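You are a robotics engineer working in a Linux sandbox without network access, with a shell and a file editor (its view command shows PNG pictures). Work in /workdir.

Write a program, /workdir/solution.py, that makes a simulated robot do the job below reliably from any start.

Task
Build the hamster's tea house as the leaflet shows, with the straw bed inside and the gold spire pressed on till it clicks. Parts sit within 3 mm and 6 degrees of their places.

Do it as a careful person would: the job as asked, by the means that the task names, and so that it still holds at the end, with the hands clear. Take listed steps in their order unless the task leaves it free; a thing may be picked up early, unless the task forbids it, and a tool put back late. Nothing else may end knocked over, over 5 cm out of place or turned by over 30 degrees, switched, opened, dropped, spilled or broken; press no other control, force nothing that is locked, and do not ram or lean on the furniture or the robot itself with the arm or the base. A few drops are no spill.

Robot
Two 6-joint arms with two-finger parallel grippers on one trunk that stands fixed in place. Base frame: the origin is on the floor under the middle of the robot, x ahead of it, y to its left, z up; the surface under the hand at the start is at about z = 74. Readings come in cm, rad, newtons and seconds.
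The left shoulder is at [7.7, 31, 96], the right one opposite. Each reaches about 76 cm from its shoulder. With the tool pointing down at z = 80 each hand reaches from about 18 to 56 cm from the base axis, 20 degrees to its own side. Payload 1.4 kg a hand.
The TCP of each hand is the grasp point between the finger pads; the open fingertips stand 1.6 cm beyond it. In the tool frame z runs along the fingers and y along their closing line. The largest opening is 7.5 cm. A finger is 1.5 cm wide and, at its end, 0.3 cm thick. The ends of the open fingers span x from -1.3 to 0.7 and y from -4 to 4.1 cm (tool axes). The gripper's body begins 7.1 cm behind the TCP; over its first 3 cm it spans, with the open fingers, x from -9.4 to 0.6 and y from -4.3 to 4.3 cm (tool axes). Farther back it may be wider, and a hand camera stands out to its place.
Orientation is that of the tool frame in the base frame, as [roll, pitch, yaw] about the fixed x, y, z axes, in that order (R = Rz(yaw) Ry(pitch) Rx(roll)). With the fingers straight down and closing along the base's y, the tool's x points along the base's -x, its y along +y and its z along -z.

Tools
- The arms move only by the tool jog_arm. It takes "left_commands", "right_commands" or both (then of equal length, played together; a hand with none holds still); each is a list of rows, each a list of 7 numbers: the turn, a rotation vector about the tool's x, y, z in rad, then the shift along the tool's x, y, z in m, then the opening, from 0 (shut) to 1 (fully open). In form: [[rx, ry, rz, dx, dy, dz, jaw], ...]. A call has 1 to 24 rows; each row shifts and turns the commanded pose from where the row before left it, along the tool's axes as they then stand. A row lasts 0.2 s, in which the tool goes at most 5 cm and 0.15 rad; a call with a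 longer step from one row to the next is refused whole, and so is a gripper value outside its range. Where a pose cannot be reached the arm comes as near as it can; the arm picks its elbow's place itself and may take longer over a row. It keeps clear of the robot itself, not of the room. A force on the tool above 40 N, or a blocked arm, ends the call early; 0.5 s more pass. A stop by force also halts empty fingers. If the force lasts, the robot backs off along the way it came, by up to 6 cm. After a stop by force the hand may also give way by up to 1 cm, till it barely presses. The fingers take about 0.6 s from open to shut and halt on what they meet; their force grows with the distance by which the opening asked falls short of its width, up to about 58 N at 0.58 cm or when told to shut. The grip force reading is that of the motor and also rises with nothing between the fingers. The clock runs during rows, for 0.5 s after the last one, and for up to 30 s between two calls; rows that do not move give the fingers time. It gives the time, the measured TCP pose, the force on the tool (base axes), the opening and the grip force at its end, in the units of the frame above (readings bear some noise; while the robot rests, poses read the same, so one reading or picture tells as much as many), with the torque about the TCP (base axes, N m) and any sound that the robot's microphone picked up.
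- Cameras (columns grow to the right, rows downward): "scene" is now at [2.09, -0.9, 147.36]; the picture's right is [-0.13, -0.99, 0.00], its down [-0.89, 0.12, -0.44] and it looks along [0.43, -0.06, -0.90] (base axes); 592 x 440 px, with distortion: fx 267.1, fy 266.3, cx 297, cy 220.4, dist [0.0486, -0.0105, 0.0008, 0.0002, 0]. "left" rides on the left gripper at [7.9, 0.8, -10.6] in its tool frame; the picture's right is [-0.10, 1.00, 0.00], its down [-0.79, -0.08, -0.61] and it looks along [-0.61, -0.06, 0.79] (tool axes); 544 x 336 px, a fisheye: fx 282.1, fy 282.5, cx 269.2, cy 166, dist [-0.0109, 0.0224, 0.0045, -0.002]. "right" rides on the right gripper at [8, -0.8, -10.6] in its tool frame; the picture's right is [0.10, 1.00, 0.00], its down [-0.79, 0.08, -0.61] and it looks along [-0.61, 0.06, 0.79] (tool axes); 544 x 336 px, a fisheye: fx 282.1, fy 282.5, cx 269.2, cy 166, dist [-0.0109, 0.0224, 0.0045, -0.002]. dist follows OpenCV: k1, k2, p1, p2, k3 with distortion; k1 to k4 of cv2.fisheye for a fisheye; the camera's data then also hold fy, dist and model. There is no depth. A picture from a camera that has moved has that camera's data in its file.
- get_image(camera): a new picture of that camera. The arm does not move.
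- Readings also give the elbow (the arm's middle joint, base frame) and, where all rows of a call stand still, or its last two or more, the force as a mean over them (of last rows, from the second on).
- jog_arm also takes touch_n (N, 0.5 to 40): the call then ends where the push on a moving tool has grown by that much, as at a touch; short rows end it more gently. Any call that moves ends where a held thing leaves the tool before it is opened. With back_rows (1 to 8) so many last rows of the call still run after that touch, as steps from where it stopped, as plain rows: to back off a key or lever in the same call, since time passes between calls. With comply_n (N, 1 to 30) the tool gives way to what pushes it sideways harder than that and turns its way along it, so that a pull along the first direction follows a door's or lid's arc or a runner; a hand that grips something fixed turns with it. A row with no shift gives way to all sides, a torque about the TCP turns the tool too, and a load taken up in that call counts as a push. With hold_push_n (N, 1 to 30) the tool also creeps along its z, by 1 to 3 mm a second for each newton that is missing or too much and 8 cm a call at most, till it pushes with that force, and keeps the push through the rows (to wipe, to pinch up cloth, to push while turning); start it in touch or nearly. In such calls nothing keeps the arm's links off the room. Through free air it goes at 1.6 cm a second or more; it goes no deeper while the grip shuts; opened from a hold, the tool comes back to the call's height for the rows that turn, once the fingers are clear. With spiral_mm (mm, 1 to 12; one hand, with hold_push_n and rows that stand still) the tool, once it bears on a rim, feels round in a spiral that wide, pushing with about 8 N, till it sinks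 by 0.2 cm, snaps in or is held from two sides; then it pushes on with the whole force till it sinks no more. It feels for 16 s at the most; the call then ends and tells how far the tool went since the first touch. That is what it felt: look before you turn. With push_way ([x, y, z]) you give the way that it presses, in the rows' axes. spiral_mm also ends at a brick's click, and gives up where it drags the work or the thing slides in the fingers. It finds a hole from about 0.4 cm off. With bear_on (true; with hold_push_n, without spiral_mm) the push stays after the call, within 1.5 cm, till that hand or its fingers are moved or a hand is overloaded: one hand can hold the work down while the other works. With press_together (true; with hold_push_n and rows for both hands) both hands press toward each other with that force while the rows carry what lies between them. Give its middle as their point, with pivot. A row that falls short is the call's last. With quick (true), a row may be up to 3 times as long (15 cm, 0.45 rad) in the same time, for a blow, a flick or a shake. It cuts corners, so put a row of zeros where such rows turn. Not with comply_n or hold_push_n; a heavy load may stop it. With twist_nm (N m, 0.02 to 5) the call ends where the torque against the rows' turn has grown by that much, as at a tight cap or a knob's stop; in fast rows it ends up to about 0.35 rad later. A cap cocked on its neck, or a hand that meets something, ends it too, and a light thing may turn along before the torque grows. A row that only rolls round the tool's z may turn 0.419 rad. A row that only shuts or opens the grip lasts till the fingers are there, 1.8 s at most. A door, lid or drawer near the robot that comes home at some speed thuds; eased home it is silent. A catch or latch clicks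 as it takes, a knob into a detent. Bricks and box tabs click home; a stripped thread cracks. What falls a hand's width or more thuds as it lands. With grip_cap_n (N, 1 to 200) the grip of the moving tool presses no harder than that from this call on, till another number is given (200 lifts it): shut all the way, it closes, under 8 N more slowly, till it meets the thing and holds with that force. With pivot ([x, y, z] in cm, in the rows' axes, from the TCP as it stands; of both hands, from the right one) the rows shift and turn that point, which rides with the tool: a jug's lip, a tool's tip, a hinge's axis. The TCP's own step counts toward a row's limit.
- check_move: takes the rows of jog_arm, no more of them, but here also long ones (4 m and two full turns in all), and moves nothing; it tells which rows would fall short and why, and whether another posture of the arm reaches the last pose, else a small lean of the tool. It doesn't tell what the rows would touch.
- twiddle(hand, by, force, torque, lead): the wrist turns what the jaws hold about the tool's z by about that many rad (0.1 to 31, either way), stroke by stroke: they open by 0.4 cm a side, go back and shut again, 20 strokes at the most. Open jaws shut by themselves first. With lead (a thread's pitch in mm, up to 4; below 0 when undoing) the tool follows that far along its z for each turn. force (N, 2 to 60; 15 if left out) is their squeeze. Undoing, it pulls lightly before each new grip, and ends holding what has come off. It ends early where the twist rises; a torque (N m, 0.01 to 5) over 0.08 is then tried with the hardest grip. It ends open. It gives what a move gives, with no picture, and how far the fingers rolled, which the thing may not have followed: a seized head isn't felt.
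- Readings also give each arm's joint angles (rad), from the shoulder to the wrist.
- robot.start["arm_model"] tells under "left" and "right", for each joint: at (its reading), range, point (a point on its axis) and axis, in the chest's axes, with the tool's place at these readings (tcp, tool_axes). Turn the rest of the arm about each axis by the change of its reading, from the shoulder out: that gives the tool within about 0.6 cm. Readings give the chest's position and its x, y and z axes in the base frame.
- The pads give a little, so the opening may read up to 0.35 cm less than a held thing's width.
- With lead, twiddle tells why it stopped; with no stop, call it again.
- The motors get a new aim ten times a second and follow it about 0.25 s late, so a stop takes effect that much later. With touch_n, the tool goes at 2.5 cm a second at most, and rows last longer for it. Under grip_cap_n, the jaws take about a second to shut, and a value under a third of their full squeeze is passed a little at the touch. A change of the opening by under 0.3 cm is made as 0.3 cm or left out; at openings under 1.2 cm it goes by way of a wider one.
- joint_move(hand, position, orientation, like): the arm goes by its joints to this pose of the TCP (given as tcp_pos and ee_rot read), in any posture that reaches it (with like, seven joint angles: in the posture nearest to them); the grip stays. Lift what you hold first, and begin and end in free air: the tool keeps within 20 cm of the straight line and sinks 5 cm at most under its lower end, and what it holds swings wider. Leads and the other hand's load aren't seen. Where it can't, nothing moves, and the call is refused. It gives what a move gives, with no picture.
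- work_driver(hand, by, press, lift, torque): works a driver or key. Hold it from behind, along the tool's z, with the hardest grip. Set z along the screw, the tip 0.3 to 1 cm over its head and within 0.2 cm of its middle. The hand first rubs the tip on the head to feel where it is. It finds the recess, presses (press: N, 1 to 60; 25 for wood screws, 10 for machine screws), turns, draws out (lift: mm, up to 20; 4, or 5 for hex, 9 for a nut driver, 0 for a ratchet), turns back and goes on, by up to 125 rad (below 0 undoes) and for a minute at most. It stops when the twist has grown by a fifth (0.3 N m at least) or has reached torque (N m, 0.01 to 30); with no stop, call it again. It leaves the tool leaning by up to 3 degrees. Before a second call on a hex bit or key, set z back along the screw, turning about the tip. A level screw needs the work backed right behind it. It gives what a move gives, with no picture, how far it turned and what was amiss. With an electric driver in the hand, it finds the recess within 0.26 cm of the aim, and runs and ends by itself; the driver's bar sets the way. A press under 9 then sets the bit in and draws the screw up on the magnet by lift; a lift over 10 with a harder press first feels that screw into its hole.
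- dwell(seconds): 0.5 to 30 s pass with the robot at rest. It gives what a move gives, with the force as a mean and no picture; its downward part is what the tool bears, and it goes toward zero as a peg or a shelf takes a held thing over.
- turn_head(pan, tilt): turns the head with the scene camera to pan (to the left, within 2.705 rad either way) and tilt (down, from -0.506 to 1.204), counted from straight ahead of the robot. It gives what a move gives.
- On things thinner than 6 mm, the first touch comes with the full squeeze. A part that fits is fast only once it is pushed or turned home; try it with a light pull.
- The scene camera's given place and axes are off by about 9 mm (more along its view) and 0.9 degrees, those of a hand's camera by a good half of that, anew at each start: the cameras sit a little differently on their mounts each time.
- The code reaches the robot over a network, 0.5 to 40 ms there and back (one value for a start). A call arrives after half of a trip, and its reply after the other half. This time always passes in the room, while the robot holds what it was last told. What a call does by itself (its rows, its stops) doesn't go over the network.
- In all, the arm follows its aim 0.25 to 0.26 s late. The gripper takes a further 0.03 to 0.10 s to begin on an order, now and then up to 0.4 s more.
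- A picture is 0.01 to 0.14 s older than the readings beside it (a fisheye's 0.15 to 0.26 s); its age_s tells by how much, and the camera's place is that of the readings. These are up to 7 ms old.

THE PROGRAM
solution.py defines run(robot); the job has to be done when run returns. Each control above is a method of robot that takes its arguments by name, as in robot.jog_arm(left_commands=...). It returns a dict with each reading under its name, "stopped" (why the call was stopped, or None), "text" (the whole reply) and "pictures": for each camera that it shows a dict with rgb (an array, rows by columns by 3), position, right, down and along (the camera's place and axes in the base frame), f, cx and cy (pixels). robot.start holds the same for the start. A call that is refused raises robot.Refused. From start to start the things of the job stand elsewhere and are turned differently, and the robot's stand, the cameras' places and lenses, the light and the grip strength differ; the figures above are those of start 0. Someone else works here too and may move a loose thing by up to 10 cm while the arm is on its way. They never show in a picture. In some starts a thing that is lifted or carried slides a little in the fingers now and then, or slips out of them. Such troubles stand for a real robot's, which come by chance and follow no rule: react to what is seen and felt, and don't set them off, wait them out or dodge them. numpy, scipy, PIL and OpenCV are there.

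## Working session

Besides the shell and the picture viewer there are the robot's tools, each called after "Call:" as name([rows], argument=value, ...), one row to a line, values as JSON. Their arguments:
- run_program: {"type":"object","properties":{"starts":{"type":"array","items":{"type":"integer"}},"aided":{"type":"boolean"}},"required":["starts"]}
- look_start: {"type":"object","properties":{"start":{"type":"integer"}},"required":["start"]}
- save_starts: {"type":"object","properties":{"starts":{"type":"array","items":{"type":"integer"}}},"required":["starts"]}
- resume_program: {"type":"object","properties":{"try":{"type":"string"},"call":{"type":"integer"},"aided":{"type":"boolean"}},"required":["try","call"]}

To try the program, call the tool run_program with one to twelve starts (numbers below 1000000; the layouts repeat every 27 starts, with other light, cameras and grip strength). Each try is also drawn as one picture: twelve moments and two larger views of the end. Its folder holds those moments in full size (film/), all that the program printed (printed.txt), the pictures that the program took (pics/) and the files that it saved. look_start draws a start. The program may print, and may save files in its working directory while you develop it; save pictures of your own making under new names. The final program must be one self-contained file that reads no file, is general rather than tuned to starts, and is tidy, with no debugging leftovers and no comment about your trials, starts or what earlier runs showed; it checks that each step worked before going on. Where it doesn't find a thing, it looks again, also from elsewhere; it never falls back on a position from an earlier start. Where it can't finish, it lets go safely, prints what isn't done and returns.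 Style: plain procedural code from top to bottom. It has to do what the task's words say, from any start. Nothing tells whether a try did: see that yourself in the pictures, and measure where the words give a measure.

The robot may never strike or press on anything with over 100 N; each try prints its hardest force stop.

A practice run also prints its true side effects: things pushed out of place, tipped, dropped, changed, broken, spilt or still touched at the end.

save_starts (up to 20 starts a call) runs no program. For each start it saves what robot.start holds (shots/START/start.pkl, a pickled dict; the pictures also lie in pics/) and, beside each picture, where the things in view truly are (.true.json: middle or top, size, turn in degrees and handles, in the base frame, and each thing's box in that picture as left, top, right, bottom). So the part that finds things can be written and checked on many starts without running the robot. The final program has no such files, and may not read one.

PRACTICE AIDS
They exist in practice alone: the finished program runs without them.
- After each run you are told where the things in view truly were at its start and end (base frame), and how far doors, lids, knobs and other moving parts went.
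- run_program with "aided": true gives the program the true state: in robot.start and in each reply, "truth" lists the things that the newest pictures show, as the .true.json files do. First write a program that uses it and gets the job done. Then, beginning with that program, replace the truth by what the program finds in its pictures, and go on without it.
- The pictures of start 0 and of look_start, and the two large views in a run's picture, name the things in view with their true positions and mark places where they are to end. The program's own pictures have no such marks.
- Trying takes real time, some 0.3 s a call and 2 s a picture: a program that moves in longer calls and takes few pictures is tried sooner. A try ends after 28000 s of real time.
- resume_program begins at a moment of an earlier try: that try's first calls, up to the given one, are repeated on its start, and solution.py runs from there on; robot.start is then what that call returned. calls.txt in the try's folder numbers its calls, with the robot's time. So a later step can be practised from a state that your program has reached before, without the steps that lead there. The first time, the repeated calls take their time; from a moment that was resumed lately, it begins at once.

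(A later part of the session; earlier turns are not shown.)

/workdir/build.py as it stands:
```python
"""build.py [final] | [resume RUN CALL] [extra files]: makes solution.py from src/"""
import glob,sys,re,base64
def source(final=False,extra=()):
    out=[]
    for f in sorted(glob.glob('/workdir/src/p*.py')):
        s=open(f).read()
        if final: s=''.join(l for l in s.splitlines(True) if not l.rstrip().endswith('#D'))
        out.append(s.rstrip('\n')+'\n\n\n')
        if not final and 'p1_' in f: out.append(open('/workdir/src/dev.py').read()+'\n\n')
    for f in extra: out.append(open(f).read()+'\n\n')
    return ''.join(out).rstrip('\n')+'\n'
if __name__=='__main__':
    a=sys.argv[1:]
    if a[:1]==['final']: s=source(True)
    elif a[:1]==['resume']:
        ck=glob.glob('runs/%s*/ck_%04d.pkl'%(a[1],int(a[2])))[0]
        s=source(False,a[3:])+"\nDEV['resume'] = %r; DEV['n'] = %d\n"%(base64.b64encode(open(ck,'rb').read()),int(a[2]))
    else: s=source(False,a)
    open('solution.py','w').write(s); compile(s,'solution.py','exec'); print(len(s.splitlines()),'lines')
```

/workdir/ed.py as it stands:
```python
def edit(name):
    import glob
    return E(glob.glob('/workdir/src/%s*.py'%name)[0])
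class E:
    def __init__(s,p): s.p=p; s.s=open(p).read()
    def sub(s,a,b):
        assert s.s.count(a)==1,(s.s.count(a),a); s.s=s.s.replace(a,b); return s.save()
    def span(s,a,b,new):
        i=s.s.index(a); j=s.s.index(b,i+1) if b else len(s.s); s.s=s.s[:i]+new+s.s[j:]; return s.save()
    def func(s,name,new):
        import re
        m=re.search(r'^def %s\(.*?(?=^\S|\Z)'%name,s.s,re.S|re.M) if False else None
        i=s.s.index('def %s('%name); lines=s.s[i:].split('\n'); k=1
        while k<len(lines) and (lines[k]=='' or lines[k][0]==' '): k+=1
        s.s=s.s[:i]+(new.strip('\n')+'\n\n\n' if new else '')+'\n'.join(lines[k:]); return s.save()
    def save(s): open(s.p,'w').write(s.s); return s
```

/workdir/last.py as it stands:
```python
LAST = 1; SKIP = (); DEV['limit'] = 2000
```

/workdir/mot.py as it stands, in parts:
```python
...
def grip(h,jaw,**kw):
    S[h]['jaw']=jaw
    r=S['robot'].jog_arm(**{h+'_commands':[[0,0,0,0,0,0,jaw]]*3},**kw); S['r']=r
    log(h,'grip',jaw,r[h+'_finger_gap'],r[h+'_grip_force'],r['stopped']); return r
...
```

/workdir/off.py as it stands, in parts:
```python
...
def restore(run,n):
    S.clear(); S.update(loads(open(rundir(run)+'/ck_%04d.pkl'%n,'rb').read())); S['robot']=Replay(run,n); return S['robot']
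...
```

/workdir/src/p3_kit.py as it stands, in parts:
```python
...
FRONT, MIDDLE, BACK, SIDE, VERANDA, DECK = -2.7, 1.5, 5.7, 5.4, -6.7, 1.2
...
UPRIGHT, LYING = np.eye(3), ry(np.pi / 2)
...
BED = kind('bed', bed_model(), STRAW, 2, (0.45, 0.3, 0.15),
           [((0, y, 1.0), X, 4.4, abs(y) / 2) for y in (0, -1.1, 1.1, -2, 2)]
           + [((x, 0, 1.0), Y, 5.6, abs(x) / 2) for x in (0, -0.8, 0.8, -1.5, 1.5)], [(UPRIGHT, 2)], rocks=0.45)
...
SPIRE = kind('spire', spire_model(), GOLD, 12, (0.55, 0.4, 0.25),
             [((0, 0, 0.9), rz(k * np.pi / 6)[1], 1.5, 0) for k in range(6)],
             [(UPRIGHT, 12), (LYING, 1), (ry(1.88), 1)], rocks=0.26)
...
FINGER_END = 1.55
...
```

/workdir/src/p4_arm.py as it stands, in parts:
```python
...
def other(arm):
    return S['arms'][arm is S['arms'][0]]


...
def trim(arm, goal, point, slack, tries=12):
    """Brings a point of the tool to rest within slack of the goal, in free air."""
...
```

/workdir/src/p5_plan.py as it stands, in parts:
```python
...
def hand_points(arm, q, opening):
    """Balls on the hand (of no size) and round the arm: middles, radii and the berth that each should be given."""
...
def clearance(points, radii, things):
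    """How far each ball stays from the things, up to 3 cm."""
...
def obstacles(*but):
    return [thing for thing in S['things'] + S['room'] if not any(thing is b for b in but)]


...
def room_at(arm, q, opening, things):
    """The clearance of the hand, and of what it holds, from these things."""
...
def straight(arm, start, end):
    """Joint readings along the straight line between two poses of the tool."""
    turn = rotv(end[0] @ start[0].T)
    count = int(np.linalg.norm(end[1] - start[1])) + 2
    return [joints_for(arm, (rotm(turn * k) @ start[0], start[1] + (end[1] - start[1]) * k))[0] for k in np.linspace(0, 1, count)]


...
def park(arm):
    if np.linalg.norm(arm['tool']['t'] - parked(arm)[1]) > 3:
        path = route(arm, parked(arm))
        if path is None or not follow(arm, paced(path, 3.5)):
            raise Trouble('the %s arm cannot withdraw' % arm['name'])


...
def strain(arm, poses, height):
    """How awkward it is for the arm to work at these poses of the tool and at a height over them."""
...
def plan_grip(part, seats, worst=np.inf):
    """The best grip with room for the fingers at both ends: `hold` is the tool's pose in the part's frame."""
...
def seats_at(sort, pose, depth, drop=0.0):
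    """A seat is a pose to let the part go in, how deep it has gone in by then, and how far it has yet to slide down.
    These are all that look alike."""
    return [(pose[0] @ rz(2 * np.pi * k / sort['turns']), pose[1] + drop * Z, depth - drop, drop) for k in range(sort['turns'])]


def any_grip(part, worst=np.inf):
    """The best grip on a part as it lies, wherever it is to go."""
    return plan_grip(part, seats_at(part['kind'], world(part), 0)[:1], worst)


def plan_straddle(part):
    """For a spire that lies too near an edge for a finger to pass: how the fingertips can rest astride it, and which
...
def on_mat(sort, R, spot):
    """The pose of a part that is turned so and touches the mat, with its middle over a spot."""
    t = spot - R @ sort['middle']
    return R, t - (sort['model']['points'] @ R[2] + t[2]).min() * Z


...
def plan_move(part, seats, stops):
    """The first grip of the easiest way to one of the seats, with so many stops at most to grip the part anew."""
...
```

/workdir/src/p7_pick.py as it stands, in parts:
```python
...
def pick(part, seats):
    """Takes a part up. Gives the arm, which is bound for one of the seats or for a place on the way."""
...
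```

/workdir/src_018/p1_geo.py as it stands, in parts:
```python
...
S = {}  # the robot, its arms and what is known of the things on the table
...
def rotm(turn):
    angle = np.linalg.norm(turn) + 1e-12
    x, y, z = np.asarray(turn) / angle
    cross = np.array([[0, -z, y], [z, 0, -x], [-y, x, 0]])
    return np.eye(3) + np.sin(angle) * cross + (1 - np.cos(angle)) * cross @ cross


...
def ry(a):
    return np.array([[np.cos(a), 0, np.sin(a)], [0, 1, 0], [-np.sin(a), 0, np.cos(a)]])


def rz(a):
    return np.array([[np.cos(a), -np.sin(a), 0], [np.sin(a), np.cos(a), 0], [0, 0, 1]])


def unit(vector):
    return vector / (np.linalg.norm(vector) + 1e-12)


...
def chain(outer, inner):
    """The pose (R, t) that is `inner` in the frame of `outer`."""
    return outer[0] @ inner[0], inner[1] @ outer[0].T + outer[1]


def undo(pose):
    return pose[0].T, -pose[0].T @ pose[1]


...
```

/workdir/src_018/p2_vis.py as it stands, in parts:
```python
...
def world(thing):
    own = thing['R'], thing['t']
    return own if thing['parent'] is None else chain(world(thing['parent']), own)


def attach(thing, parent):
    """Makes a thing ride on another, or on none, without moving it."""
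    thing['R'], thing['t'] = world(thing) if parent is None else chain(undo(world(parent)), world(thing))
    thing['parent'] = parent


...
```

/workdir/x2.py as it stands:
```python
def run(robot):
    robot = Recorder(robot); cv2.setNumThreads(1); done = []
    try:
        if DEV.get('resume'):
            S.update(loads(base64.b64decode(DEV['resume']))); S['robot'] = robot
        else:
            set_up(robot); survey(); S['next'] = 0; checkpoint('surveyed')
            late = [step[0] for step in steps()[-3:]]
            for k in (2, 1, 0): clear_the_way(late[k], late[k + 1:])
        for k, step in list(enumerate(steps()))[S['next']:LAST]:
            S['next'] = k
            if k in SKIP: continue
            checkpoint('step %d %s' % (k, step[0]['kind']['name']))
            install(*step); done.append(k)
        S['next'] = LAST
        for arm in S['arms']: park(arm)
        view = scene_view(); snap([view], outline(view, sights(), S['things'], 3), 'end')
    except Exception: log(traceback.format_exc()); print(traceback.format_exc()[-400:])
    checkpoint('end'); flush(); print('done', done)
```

```bash
cd /workdir && cat > q3.py <<'E'
from lay import *
restore('023_start60',119)
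part=S['parts']['bed'][0]; w=S['parts']['windows'][1]; S['arms'][1]['held']=None; attach(w,None); w['R']=np.eye(3)
seats=seats_at(BED,(np.eye(3),np.array([MIDDLE,0,DECK])),0.3)
for x in (-14.3,-13.5,-12.7):
  for yaw in (25,40,55):
    o='%s %s'%(x,yaw)
    for z in (0,-50):
        w['t']=np.array([-8.2,33.5,z]); part['R'],part['t']=rz(np.radians(yaw)),np.array([x,32.3,0])
        p=plan_grip(part,seats); g=any_grip(part)
        o+=' | %s %s'%(g and round(g['cost'],1),p and (p['arm']['name'],round(p['cost'],1),p['opening'],p['point'].tolist()))
    print(o,flush=True)
E
time python3 q3.py
```

```text
-14.3 25 | None None | 1.9 ('left', np.float64(3.8), 7.5, [0.8, 0.0, 1.0])
-14.3 40 | None None | 4.4 ('right', np.float64(4.9), np.float64(5.2), [0.0, 0.0, 1.0])
-14.3 55 | None None | 8.7 ('left', np.float64(7.4), 7.5, [0.8, 0.0, 1.0])
-13.5 25 | None None | 1.7 ('left', np.float64(4.1), 7.5, [0.8, 0.0, 1.0])
-13.5 40 | None None | 4.3 ('left', np.float64(5.6), 7.5, [0.8, 0.0, 1.0])
-13.5 55 | None None | 9.2 ('left', np.float64(8.3), np.float64(6.3999999999999995), [0.8, 0.0, 1.0])
-12.7 25 | None None | 2.1 ('right', np.float64(4.1), np.float64(5.6000000000000005), [0.0, -1.1, 1.0])
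-12.7 40 | None None | 3.7 ('right', np.float64(6.8), np.float64(5.6000000000000005), [0.0, 2.0, 1.0])
-12.7 55 | None None | 9.7 None
real	1m0.507s
user	1m5.805s
sys	0m0.163s
```

```bash
cd /workdir && cat > e8.py <<'E'
from ed import edit
edit('p3').sub("[(UPRIGHT, 2)], rocks=0.45)", "[(UPRIGHT, 2)])")
e = edit('p5')
e.sub("""                for axis in (Y, -Y, X, -X)[:2 if sort['turns'] > 2 else 4] if face is UPRIGHT and sort['rocks'] else ():
                    seats += [(*on_mat(sort, seat[0] @ rotm(sort['rocks'] * axis), spot), 0, 0) for seat in seats[:sort['turns']]]
""", """                for tilt in (-sort['rocks'], sort['rocks']) if face is UPRIGHT and sort['rocks'] else ():
                    seats += [(*on_mat(sort, seat[0] @ ry(tilt), spot), 0, 0) for seat in seats[:sort['turns']]]
""")
e.func('plan_straddle', '''
def bearings(part):
    """How the fingertips can bear on a part to draw it clear: their place, opening and closing lines, and the way to go.
    They go astride a spire that lies too near an edge, and on top of a bed that leans over the mat's."""
    R, t = world(part)
    if part['kind'] is SPIRE and R[2, 2] < 0.5:
        body, across = SPIRE['skin'] @ R.T + t, unit(np.cross(R[:, 2], Z))
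        way = max((across, -across), key=lambda way: clearance(body + way + 2 * Z, 2 + 0 * body[:, 0], obstacles(part)).sum())
        return [(np.r_[(t + 0.65 * R[:, 2])[:2], body[:, 2].min() + 0.65 + np.sqrt(0.75 ** 2 - (opening / 2) ** 2)],
                 opening, [across, -across], way) for opening in (1.4, 1.1, 0.7)]
    if part['kind'] is BED and R[2, 2] < 0.98:
        uphill = unit(R[:, 2] * [-1, -1, 0])
        return [(np.r_[(t + 1.5 * uphill)[:2], 1.05], 0.7, [rz(k * np.pi / 12)[0] for k in range(24)], 1.8 * uphill)]
    return []


def plan_draw(part):
    """The easiest of the bearings that leaves the hand room all the way, or None."""
    around = obstacles(part)
    for tips, opening, closings, way in bearings(part):
        turns = [rotm(lean * line) @ np.array([np.cross(line, -Z), line, -Z]).T for line in closings for lean in (0, -0.2, 0.2)]
        options = [(strain(arm, (R, tips), 4) + 100 * (1 + R[2, 2]), arm, (R, tips - FINGER_END * R[:, 2]))
                   for arm in free_arms() for R in turns]
        for cost, arm, (R, t) in sorted((option for option in options if option[0] < np.inf), key=lambda option: option[0]):
            path = straight(arm, (R, t), (R, t + way))
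            rooms = [clearance(points, radii, around) / berth for points, radii, berth in (hand_points(arm, q, opening) for q in path)]
            least = 0.1 if part['kind'] is SPIRE and opening < 1 else 0.7
            if np.min(rooms) > least and min(room_at(arm, q, opening, []) for q in path) > 2:
                return dict(arm=arm, hold=chain(undo(world(part)), (R, t)), opening=opening, way=way, cost=cost, seat=world(part))
    return None
''')
e.sub("""    if stops == 0 or best is not None and (best['cost'] < 6 or stops > 1):
        return best
""", """    if stops == 0 or (not any_grip(part) if best is None else best['cost'] < 6 or stops > 1):
        return best
""")
e = edit('p7')
e.func('lift_neighbour', '''
def lift_neighbour(part, seats):
    """Where a part in its holder is in the way of a loose part, one hand holds it aside. Gives the other hand's grip."""
    waiting = [thing for thing in S['things'][2:] if thing['fixed'] and not thing['built']]
    for neighbour in waiting if not part['fixed'] and len(free_arms()) == 2 else ():
        home = world(neighbour)
        if np.linalg.norm(home[1] - part['t']) < 14:
            neighbour['t'] = home[1] - 50 * Z
            plan, neighbour['t'] = plan_move(part, seats, 1), home[1]
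            if plan is not None:
                neighbour.update(arms=[other(plan['arm'])], holder=seats_at(neighbour['kind'], home, 1.0))
                try:
                    park(pick(neighbour, neighbour['holder']))
                finally:
                    del neighbour['arms']
                return plan
    return None
''')
e.sub("plan = plan_move(part, seats, 2) if any_grip(part) or lift_neighbour(part, seats) else plan_straddle(part)",
      "plan = plan_move(part, seats, 2) or plan_draw(part) or lift_neighbour(part, seats)")
e.sub('''"""Sets the fingertips astride a part and draws it a little way over the table."""''', '''"""Sets the fingertips on a part and draws it a little way."""''')
e.sub("""    trim(arm, (R, t + 0.8 * Z), tips, (0.07, 0.2, 2, 2))
    trim(arm, (R, t + 0.3 * Z), tips, (0.07, 0.07, 2, 2))
""", """    trim(arm, (R, t + 1.2 * Z), tips, (0.07, 0.2, 2, 2))
    trim(arm, (R, t + 0.7 * Z), tips, (0.1, 0.1, 2, 2))
    trim(arm, (R, t + 0.3 * Z), tips, (0.07, 0.07, 2, 2))
""")
e.sub("for share in (0.35, 0.7, 1.0):", "for share in np.linspace(0, 1, int(np.linalg.norm(plan['way']) / 0.3) + 1)[1:]:")
E
python3 e8.py && cat > q3.py <<'E'
from lay import *
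restore('023_start60',119)
part=S['parts']['bed'][0]; w=S['parts']['windows'][1]; S['arms'][1]['held']=None; attach(w,None); w['R']=np.eye(3); w['t']=np.array([-8.2,33.5,0])
t0=time.time(); print(plan_move(part,seats_at(BED,(np.eye(3),np.array([MIDDLE,0,DECK])),0.3),2),time.time()-t0)
p=plan_draw(part); print(p and (p['arm']['name'],p['opening'],p['way'],p['cost'],chain(world(part),p['hold'])),time.time()-t0)
E
python3 q3.py
```

```text
None 6.430914640426636
('left', 0.7, array([1.8 , 0.04, 0.  ]), np.float64(6.915351499189361), (array([[ 0.,  1.,  0.],
       [ 1.,  0., -0.],
       [ 0., -0., -1.]]), array([-13.67,  32.38,   2.6 ]))) 6.6029651165008545
```

```bash
cd /workdir && python3 build.py x2.py last.py
```

```text
2077 lines
```

Call:
run_program(starts=[60,73])

```text
start 60: the program ran to its end; ended at 1134 s after 745 calls; force stops 1, the hardest at 40 N; side effects: house bed is still touched; picture: runs/024_start60/film.png
truly, at the start (base frame, cm): straw bed block middle [21.8, 23.3, 76.1], turned 127.0 degrees; grooved corner post middle [49.1, 9.0, 80.3], turned -90.0 degrees; grooved corner post middle [49.1, 14.8, 80.3], turned -90.0 degrees; grooved corner post middle [49.1, 20.6, 80.3], turned -90.0 degrees; grooved corner post middle [49.1, 26.4, 80.3], turned -90.0 degrees; paper-paned wall middle [42.5, 21.0, 79.2], turned -90.0 degrees; round-window wall middle [29.1, 13.5, 79.2], turned -90.0 degrees; round-window wall middle [29.1, 24.5, 79.2], turned -90.0 degrees; doorway wall middle [36.5, 12.5, 79.2], turned -90.0 degrees; wide lower roof middle [43.5, -29.0, 77.1], turned -90.0 degrees; red upper storey middle [43.1, -45.0, 77.5], turned -49.0 degrees; pointed top roof middle [26.5, -22.9, 78.2], turned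 10.0 degrees; veranda railing middle [34.8, -41.5, 77.5], turned -90.0 degrees; veranda railing middle [29.3, -41.5, 77.5], turned -90.0 degrees; gold roof spire middle [53.8, -33.6, 74.6], turned -144.0 degrees; tea house floor middle [37.3, -9.0, 76.4], turned -90.0 degrees
truly, at the end (base frame, cm): straw bed block middle [20.5, 22.0, 76.3], turned 136.0 degrees; grooved corner post middle [49.1, 9.0, 80.3], turned -90.0 degrees; grooved corner post middle [49.1, 14.8, 80.3], turned -90.0 degrees; grooved corner post middle [49.1, 20.6, 80.3], turned -90.0 degrees; grooved corner post middle [49.1, 26.4, 80.3], turned -90.0 degrees; paper-paned wall middle [42.5, 21.0, 79.2], turned -90.0 degrees; round-window wall middle [29.1, 13.5, 79.2], turned -90.0 degrees; round-window wall middle [29.1, 24.5, 79.2], turned -90.0 degrees; doorway wall middle [36.5, 12.5, 79.2], turned -90.0 degrees; wide lower roof middle [43.5, -29.0, 77.1], turned -90.0 degrees; red upper storey middle [43.1, -45.0, 77.5], turned -49.0 degrees; pointed top roof middle [26.5, -22.9, 78.2], turned 10.0 degrees; veranda railing middle [34.8, -41.5, 77.5], turned -90.0 degrees; veranda railing middle [29.3, -41.5, 77.5], turned -90.0 degrees; gold roof spire middle [53.8, -33.6, 74.6], turned -144.0 degrees; tea house kit board middle [37.3, -9.0, 75.4], turned -90.0 degrees
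^^^^^^^^^^^^^^^^^
  File "solution.py", line 800, in command
    reply = S['robot'].jog_arm(**{arm['name'] + '_commands': rows[first:first + 24]}, **options)
  File "solution.py", line 148, in call
    if time.time() - DEV['t0'] > DEV.get('limit', 3300): raise TimeoutError('dev limit')
                                                         ^^^^^^^^^^^^^^^^^^^^^^^^^^^^^^^
TimeoutError: dev limit

done []

start 73: the program ran to its end; ended at 673 s after 424 calls; force stops 0; side effects: none; picture: runs/024_start73/film.png
truly, at the start (base frame, cm): straw bed block middle [60.5, -10.0, 76.3], turned -90.0 degrees; grooved corner post middle [59.1, 14.0, 80.3], turned -90.0 degrees; grooved corner post middle [59.1, 19.8, 80.3], turned -90.0 degrees; grooved corner post middle [59.1, 25.6, 80.3], turned -90.0 degrees; grooved corner post middle [59.1, 31.4, 80.3], turned -90.0 degrees; paper-paned wall middle [52.5, 26.0, 79.2], turned -90.0 degrees; round-window wall middle [39.1, 18.5, 79.2], turned -90.0 degrees; round-window wall middle [39.1, 29.5, 79.2], turned -90.0 degrees; doorway wall middle [46.5, 17.5, 79.2], turned -90.0 degrees; wide lower roof middle [53.5, -24.0, 77.1], turned -90.0 degrees; red upper storey middle [58.8, -37.5, 77.5], turned -94.0 degrees; pointed top roof middle [37.1, -17.6, 78.2], turned 171.0 degrees; veranda railing middle [44.8, -36.5, 77.5], turned -90.0 degrees; veranda railing middle [39.3, -36.5, 77.5], turned -90.0 degrees; gold roof spire middle [31.5, -9.8, 74.6], turned -6.0 degrees; tea house floor middle [47.3, -4.0, 76.4], turned -90.0 degrees
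truly, at the end (base frame, cm): straw bed block middle [48.8, -4.1, 77.5], turned -90.0 degrees; grooved corner post middle [59.1, 14.0, 80.3], turned -90.0 degrees; grooved corner post middle [59.1, 19.8, 80.3], turned -90.0 degrees; grooved corner post middle [59.1, 25.6, 80.3], turned -90.0 degrees; grooved corner post middle [59.1, 31.4, 80.3], turned -90.0 degrees; paper-paned wall middle [52.5, 26.0, 79.2], turned -90.0 degrees; round-window wall middle [39.1, 18.5, 79.2], turned -90.0 degrees; round-window wall middle [39.1, 29.5, 79.2], turned -90.0 degrees; doorway wall middle [46.5, 17.5, 79.2], turned -90.0 degrees; wide lower roof middle [53.5, -24.0, 77.1], turned -90.0 degrees; red upper storey middle [58.8, -37.5, 77.5], turned -94.0 degrees; pointed top roof middle [37.1, -17.6, 78.2], turned 171.0 degrees; veranda railing middle [44.8, -36.5, 77.5], turned -90.0 degrees; veranda railing middle [39.3, -36.5, 77.5], turned -90.0 degrees; gold roof spire middle [35.1, 8.1, 76.4], turned 45.0 degrees
done [0]
```

```bash
cd /workdir && ls && ls src && wc -l src/*.py && cat lg.sh sm.sh && ls runs 2>/dev/null | tail -5
```

```text
T.pkl
V.pkl
an10.py
an11.py
an12.py
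an13.py
an14.py
an4.py
an5.py
an6.py
an7.py
an8.py
an9.py
b1.py
b2.py
b3.py
b4.py
b5.py
b6.py
b7.py
build.py
c1.py
e1.py
e2.py
e3.py
e4.py
e5.py
e6.py
e7.py
e8.py
ed.py
exlib.py
fake.py
head.py
kin.py
kin2.py
lab.py
last.py
lay.py
lg.sh
log.pkl
log.txt
mj.py
mkck.py
mod.py
mont.py
mot.py
off.py
ov.py
par.py
pics
plot.py
pr.py
q1.py
q2.py
q3.py
reach.py
rect.py
runs
shots
show.py
sm.sh
solution.py
src
src_018
src_old1
start0
t1.py
t10.py
t11.py
t12.py
t13.py
t14.py
t15.py
t2.py
t3.py
t4.py
t5.py
t6.py
t7.py
t8.py
t9.py
tl.py
top.py
tri.py
v
vis.py
x1.py
x2.py
x3.py
x4.py
x5.py
zm.py
dev.py
p1_geo.py
p2_vis.py
p3_kit.py
p4_arm.py
p5_plan.py
p6_see.py
p7_pick.py
p8_place.py
p9_job.py
    70 src/dev.py
   100 src/p1_geo.py
   335 src/p2_vis.py
   160 src/p3_kit.py
   244 src/p4_arm.py
   354 src/p5_plan.py
   260 src/p6_see.py
   161 src/p7_pick.py
   215 src/p8_place.py
   150 src/p9_job.py
  2049 total
#!/bin/bash
# lg.sh RUN from to [exclude pattern]
awk -F'[][]' -v a=$2 -v b=$3 '/^\[[0-9]+\]/{on=($2+0>=a && $2+0<=b)} on' runs/$1*/log.txt | grep -v "guess\|  camera\|${4:-  miss}" | sed 's/np.float64//g; s/array//g; s/  */ /g; s/\[ /[/g; s/ \]/]/g; s/[(),]//g' | cut -c1-${5:-170}
#!/bin/bash
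# sm.sh RUN : calls per step and troubles
for d in runs/$1*; do echo -n "${d##*start}: "; awk '/=====/{n=substr($1,2)+0; if(p!="") printf "%d%s ", n-p, (k>1?"(x" k ")":""); p=n; k=0} /\] lowered/{k++} /TROUBLE|STOP|REFUSED/{t=t "\n      " substr($0,1,110)} END{print "| real " r t} /===== end/{r=$(NF-2)}' $d/log.txt | head -${2:-8}; done
023_start60
023_start64
023_start73
024_start60
024_start73
```

```bash
cd /workdir && cat src/p7_pick.py
```

```text
# ---------------------------------------------------------------- picking up

def spot(view, part, least=0.4):
    """Takes a part's place from a picture, if it shows there."""
    before = part['R'], part['t']
    if find_in(view, part) > least:
        part['fixed'], part['lost'] = False, False
        return True
    part['R'], part['t'] = before
    return False


def glance(part, point, again=True):
    """Looks for a part with the camera of a hand that can see this point of the table; one that shows only at the
    picture's side gets a second look."""
    for arm in sorted(free_arms(), key=lambda arm: -arm['side'] * point[1]):
        pose = viewpoint(arm, point + lathe((2, 0.5), n=6), obstacles(part), (24, 28, 33), (75, 60, 45))
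        if pose is not None and route(arm, pose) is not None:
            travel(arm, pose)
            set_jaws(arm, 7.5)
            if not spot(look([arm])[0][0], part, 0.45):
                return False
            return not again or np.linalg.norm(middle_of(part) - point) < 7 or glance(part, middle_of(part), False)
    return False


def locate(part):
    """Finds a part anew: the head's camera gives a hint, and the hands' cameras search the table from there."""
    for arm in S['arms']:
        park(arm)
    hint = middle_of(part)
    if spot(scene_view(), part, 0.15) and glance(part, middle_of(part)):
        return
    points = [np.array([x, y, 0.0]) for x in (-12, 11) for y in (-42, -26, -9, 9, 26, 42)]
    for point in [hint * [1, 1, 0]] + sorted(points, key=lambda point: np.linalg.norm(point - hint)):
        if glance(part, point):
            return
    part['lost'] = True
    raise Trouble('the %s is nowhere to be seen' % part['kind']['name'])


def hidden(view, part):
    """Whether other things keep most of a part from a camera."""
    return len(outline(view, sights(), [part])['point']) < 0.25 * len(outline(view, [part], [part])['point'])


def recheck(arm, part, thorough):
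    """Looks at a part from the hand over it, and all round it if it is not quite there. Tells whether its place is known."""
    if part['fixed']:
        views, share = look([arm], part, leeway((0.08, 0.15, 0.03), (1, 3, 2)), part['t'] + 0.5 * Z)
        return share > 0.3 or spot(views[0], part)
    views, share = look([arm], part, resting_spread(part, 0.3, 4), middle_of(part))
    if share > 0.5 and not thorough or hidden(views[0], part):
        return not thorough
    return spot(views[0], part) or share > 0.35


def nearest_turn(part, hold, pose):
    """Renames the part's like sides so that the hold comes nearest to a pose of the tool. Gives the hold's pose."""
    turns = part['kind']['turns']
    part['R'] = max((part['R'] @ rz(2 * np.pi * k / turns) for k in range(turns)), key=lambda R: np.trace(R @ hold[0] @ pose[0].T))
    return chain(world(part), hold)


def lift_neighbour(part, seats):
    """Where a part in its holder is in the way of a loose part, one hand holds it aside. Gives the other hand's grip."""
    waiting = [thing for thing in S['things'][2:] if thing['fixed'] and not thing['built']]
    for neighbour in waiting if not part['fixed'] and len(free_arms()) == 2 else ():
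        home = world(neighbour)
        if np.linalg.norm(home[1] - part['t']) < 14:
            neighbour['t'] = home[1] - 50 * Z
            plan, neighbour['t'] = plan_move(part, seats, 1), home[1]
            if plan is not None:
                neighbour.update(arms=[other(plan['arm'])], holder=seats_at(neighbour['kind'], home, 1.0))
                try:
                    park(pick(neighbour, neighbour['holder']))
                finally:
                    del neighbour['arms']
                return plan
    return None


def approach(part, seats):
    """Brings a hand close over the part and looks, till the part lies as the grip was planned for."""
    for attempt in range(6):
        if part['lost'] or not (attempt or part['fixed'] or any_grip(part)):
            locate(part)
        plan = plan_move(part, seats, 2) or plan_draw(part) or lift_neighbour(part, seats)
        if plan is None:
            part['lost'] = not part['fixed']
            raise Trouble('there is no way to grip the ' + part['kind']['name'])
        arm, planned = plan['arm'], chain(world(part), plan['hold'])
        log('plan', arm['name'], plan['cost'], 'open', plan['opening'], 'lean', degrees_between(planned[0][:, 2], -Z), show(planned), 'to', show(plan['seat']), plan['seat'][2:])  #D
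        part['failures'].append((arm, planned[0]))
        travel(arm, lifted(planned, 4))
        set_jaws(arm, plan['opening'])
        for close in (False, True):
            part['lost'] = not recheck(arm, part, attempt == 0 and not close)
            pose = nearest_turn(part, plan['hold'], planned)
            moved = difference(pose, planned, FINGER_END * Z)
            if part['lost'] or np.linalg.norm(moved[:3]) > 0.7 or np.linalg.norm(moved[3:]) > 0.15:
                break
            if close:
                return plan
            glide(arm, lifted(pose, 1.8), 1.0)
        if attempt == 0 or not part['lost']:
            part['failures'].pop()
    raise Trouble('the %s does not lie still' % part['kind']['name'])


def grasp(part, plan):
    """Goes down on the part and shuts the fingers, which square it up between them."""
    arm, goal = plan['arm'], chain(world(part), plan['hold'])
    trim(arm, lifted(goal, 1.5), FINGER_END * Z, (0.15, 0.5, 2, 2))
    glide(arm, lifted(goal, 0.4), 0.7)
    trim(arm, goal, FINGER_END * Z, (0.1, 0.1, 1.5, 1.5))
    log('grasp miss', difference(goal, world(arm['tool']), FINGER_END * Z))  #D
    arm['width'] = plan['width']
    set_jaws(arm, 0, grip_cap_n=20 if part['kind'] is BED else 35)
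    log('gap', arm['gap'], 'force', S['reply'][arm['name'] + '_grip_force'])  #D
    if not holding(arm):
        raise Trouble('the fingers have missed the ' + part['kind']['name'])
    part['from'] = (*world(part), part['fixed'])
    attach(part, arm['tool'])
    point = part['R'] @ plan['point'] + part['t']
    part['R'] = rotm(np.cross(part['R'] @ plan['hold'][0][:, 1], Y)) @ part['R']
    part['t'] = point * [1, 0, 1] - part['R'] @ plan['point']
    arm['held'], arm['bound'], part['fixed'] = part, plan['seat'], False


def draw_out(part, plan):
    """Sets the fingertips on a part and draws it a little way."""
    arm, (R, t), tips = plan['arm'], chain(world(part), plan['hold']), FINGER_END * Z
    trim(arm, (R, t + 1.2 * Z), tips, (0.07, 0.2, 2, 2))
    trim(arm, (R, t + 0.7 * Z), tips, (0.1, 0.1, 2, 2))
    trim(arm, (R, t + 0.3 * Z), tips, (0.07, 0.07, 2, 2))
    trim(arm, (R, t), tips, (0.12, 0.05, 3, 3), 5)
    log('astride', difference((R, t), world(arm['tool']), tips), S['reply'][arm['name'] + '_contact_force'])  #D
    S['robot'].get_image(camera=arm['name'])  #D
    for share in np.linspace(0, 1, int(np.linalg.norm(plan['way']) / 0.3) + 1)[1:]:
        trim(arm, (R, t + share * plan['way']), tips, (0.2, 0.08, 4, 4), 4)
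        log('drawn', difference((R, t), world(arm['tool']), tips), S['reply'][arm['name'] + '_contact_force'])  #D
        S['robot'].get_image(camera=arm['name'])  #D
    rest(arm)
    glide(arm, lifted(world(arm['tool']), 4), 0.5)
    part['t'], part['failures'] = part['t'] + 0.7 * plan['way'], []
    part['lost'] = not recheck(arm, part, True)


def pick(part, seats):
    """Takes a part up. Gives the arm, which is bound for one of the seats or for a place on the way."""
    for _ in range(4):
        plan = approach(part, seats)
        if 'way' not in plan:
            grasp(part, plan)
            glide(plan['arm'], lifted(world(plan['arm']['tool']), 3.5), 0.5)
            return plan['arm']
        draw_out(part, plan)
    raise Trouble('the %s cannot be drawn clear' % part['kind']['name'])
```

```bash
cd /workdir && cat src/p9_job.py src/x2.py src/last.py 2>/dev/null || (cat x2.py last.py)
```

```text
# ---------------------------------------------------------------- the job

def new_part(sort, at=None):
    """A part in its holder, or one that has yet to be found."""
    part = node(t=(0, 0, -50) if at is None else at, model=sort['model'])
    part.update(kind=sort, fixed=at is not None, lost=at is None, built=False, failures=[])
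    S['things'].append(part)
    return part


def set_board(board):
    """Takes the board's pose in the robot's frame into each arm's faults."""
    R, t = undo(board)
    for arm in S['arms']:
        arm['fault'][0], arm['fault'][6:9] = rotv(R)[2], R @ arm['foot'] + t - arm['foot']
    take_readings(S['reply'])


def set_up(robot):
    S.update(robot=robot, reply=robot.start, heard='', gain={}, scene=node(), room=[node(model=TABLE), node(model=ROOM_WALL)],
             arms=[new_arm(robot.start, 'left', 1), new_arm(robot.start, 'right', -1)],
             things=[dict(node(model=model), fixed=True) for model in (board_model(), floor_model())])
    S['parts'] = dict(
        bed=[new_part(BED)], posts=[new_part(POST, at) for at in POST_HOLDERS],
        paper=[new_part(LONG_WALL, PAPER_HOLDER)], doorway=[new_part(LONG_WALL, DOOR_HOLDER)],
        windows=[new_part(SHORT_WALL, at) for at in WINDOW_HOLDERS], railings=[new_part(RAIL, at) for at in RAIL_HOLDERS],
        wide_roof=[new_part(WIDE_ROOF)], storey=[new_part(STOREY)], top_roof=[new_part(TOP_ROOF)], spire=[new_part(SPIRE)])
    set_board((np.eye(3), np.array([45, 0, MAT_HEIGHT])))


def survey():
    """Finds the board, tells the hands where they are, and notes where the loose parts lie."""
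    first = [make_view(S['robot'].start['pictures'][arm['name']], arm['name'], arm['eye']) for arm in S['arms']]
    for arm in S['arms']:
        anchor(arm)
        set_jaws(arm, 7.5)
        if not follow(arm, paced(straight(arm, world(arm['tool']), parked(arm)), 3.5)):
            raise Trouble('the %s arm was stopped' % arm['name'])
    for pan, tilt in ((0, 1.05), (0.3, 0.9), (-0.3, 0.9), (0, 0.7)):
        S['robot'].turn_head(pan=pan, tilt=tilt)
        S['robot'].dwell(seconds=0.5)
        board = find_board(S['robot'].get_image(camera='scene')['pictures']['scene'])
        if board is not None:
            break
    else:
        raise Trouble('the mat with the kit is not to be seen')
    set_board(board)
    view = scene_view()
    S['room'].append(find_leaflet(view))
    for name in ('wide_roof', 'top_roof', 'storey', 'bed', 'spire'):
        spot(view, S['parts'][name][0])
    snap([view], outline(view, sights(), S['things'], 3), 'scene')  #D
    for arm, start_view in zip(S['arms'], first):
        travel(arm, viewpoint(arm, np.array([[0, 4 * arm['side'], DECK]]), [], (32, 35), (70, 60, 50)))
        rest(arm, 3)
        calibrate(arm, [start_view, take_view(arm['name'], arm['eye'])])
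        if look([arm])[0][0]['share'] < 0.3:
            raise Trouble('the %s hand does not recognise the board' % arm['name'])
        park(arm)


def steps():
    """The leaflet's steps: a part, what it goes on (the board if nothing is named), its turn and place on that, and how deep."""
    parts = S['parts']
    todo = [(parts['bed'][0], None, 0, (MIDDLE, 0, DECK), 0.3)]
    todo += [(post, None, 0, at, 1.0) for post, at in zip(parts['posts'], POST_HOLES)]
    todo += [(wall, None, np.pi / 2, (MIDDLE, y, DECK), 7.2) for wall, y in zip(parts['windows'], (-SIDE, SIDE))]
    todo += [(parts['doorway'][0], None, 0, (FRONT, 0, DECK), 7.2), (parts['paper'][0], None, 0, (BACK, 0, DECK), 7.2)]
    todo += [(rail, None, 0, (VERANDA, y, 0.2), 1.0) for rail, y in zip(parts['railings'], (5, -5))]
    return todo + [(parts['wide_roof'][0], None, 0, (MIDDLE, 0, DECK + 6.55), 1.0),
                   (parts['storey'][0], parts['wide_roof'][0], 0, (0, 0, 1.2), 1.7),
                   (parts['top_roof'][0], parts['storey'][0], 0, (0, 0, 2.8), 0.8),
                   (parts['spire'][0], parts['top_roof'][0], 0, (0, 0, 4.2), 0.9)]


def resting_places(part):
    return [seat for _, seats in stations(part) for seat in seats]


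def recover():
    """After a step has gone wrong: draws the hands up, and gives up a part that is no longer between the fingers."""
    for arm in S['arms']:
        part = arm['held']
        if part is not None and holding(arm):
            glide(arm, lifted(world(arm['tool']), 2), 0.8)
        elif part is not None or arm['jaw'] == 0:
            let_go(arm)
            if part is not None and np.linalg.norm((part['t'] - part['from'][1])[:2]) < 1:
                part['R'], part['t'], part['fixed'] = part['from']
            elif part is not None:
                (part['R'], part['t']), part['lost'] = on_mat(part['kind'], part['R'], part['t'] * [1, 1, 0]), True


def bring(part, seats, base=None):
    """Brings a part to one of the seats, by way of others where it has to be gripped anew."""
    setbacks = 0
    for _ in range(14):
        try:
            arm = next((arm for arm in S['arms'] if arm['held'] is part), None)
            if arm is None:
                arm = pick(part, seats)
            else:
                look_at_load([arm], 1)
                seat = None if setbacks in (3, 6) else seat_for(arm, seats)
                arm['bound'] = seat or seat_for(arm, resting_places(part)) or arm['bound']
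            arrived = any(arm['bound'] is seat for seat in seats)
            place(arm, arm['bound'], base if arrived else None)
            part['failures'], aside = [], other(arm)['held']
            if aside is not None:
                bring(aside, aside['holder'])
            if arrived:
                return
        except Trouble as trouble:
            log('TROUBLE', trouble)  #D
            setbacks += 1
            if setbacks > 7:
                raise
            recover()
    raise Trouble('the %s cannot be brought to its place' % part['kind']['name'])


def clear_the_way(part, later):
    """Moves a loose part to a free place now, if the house, the mat or the later parts will be in the way of gripping it."""
    if part['lost'] or part['kind'] is SPIRE:
        locate(part)
    things, S['things'] = S['things'], S['things'][:2] + [node(model=HOUSE)] + later
    hemmed_in = any_grip(part, 16) is None
    S['things'] = things
    log('hemmed in', part['kind']['name'], hemmed_in)  #D
    if hemmed_in and resting_places(part):
        bring(part, resting_places(part))


def install(part, base, yaw, at, depth):
    """A wall is let go before it is quite down. It slides the rest of the way, and only if it runs in both grooves."""
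    pose = chain(world(base or node()), (rz(yaw), np.array(at, float)))
    drops = (2, 3, 4.5) if depth > 5 else (0,)
    bring(part, [seat for drop in drops for seat in seats_at(part['kind'], pose, depth, drop)], base)
    part['built'] = True


def run(robot):
    cv2.setNumThreads(1)
    set_up(robot)
    survey()
    late = [step[0] for step in steps()[-3:]]
    for k in (2, 1, 0):
        clear_the_way(late[k], late[k + 1:])
    for step in steps():
        install(*step)
def run(robot):
    robot = Recorder(robot); cv2.setNumThreads(1); done = []
    try:
        if DEV.get('resume'):
            S.update(loads(base64.b64decode(DEV['resume']))); S['robot'] = robot
        else:
            set_up(robot); survey(); S['next'] = 0; checkpoint('surveyed')
            late = [step[0] for step in steps()[-3:]]
            for k in (2, 1, 0): clear_the_way(late[k], late[k + 1:])
        for k, step in list(enumerate(steps()))[S['next']:LAST]:
            S['next'] = k
            if k in SKIP: continue
            checkpoint('step %d %s' % (k, step[0]['kind']['name']))
            install(*step); done.append(k)
        S['next'] = LAST
        for arm in S['arms']: park(arm)
        view = scene_view(); snap([view], outline(view, sights(), S['things'], 3), 'end')
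    except Exception: log(traceback.format_exc()); print(traceback.format_exc()[-400:])
    checkpoint('end'); flush(); print('done', done)
LAST = 1; SKIP = (); DEV['limit'] = 2000
```

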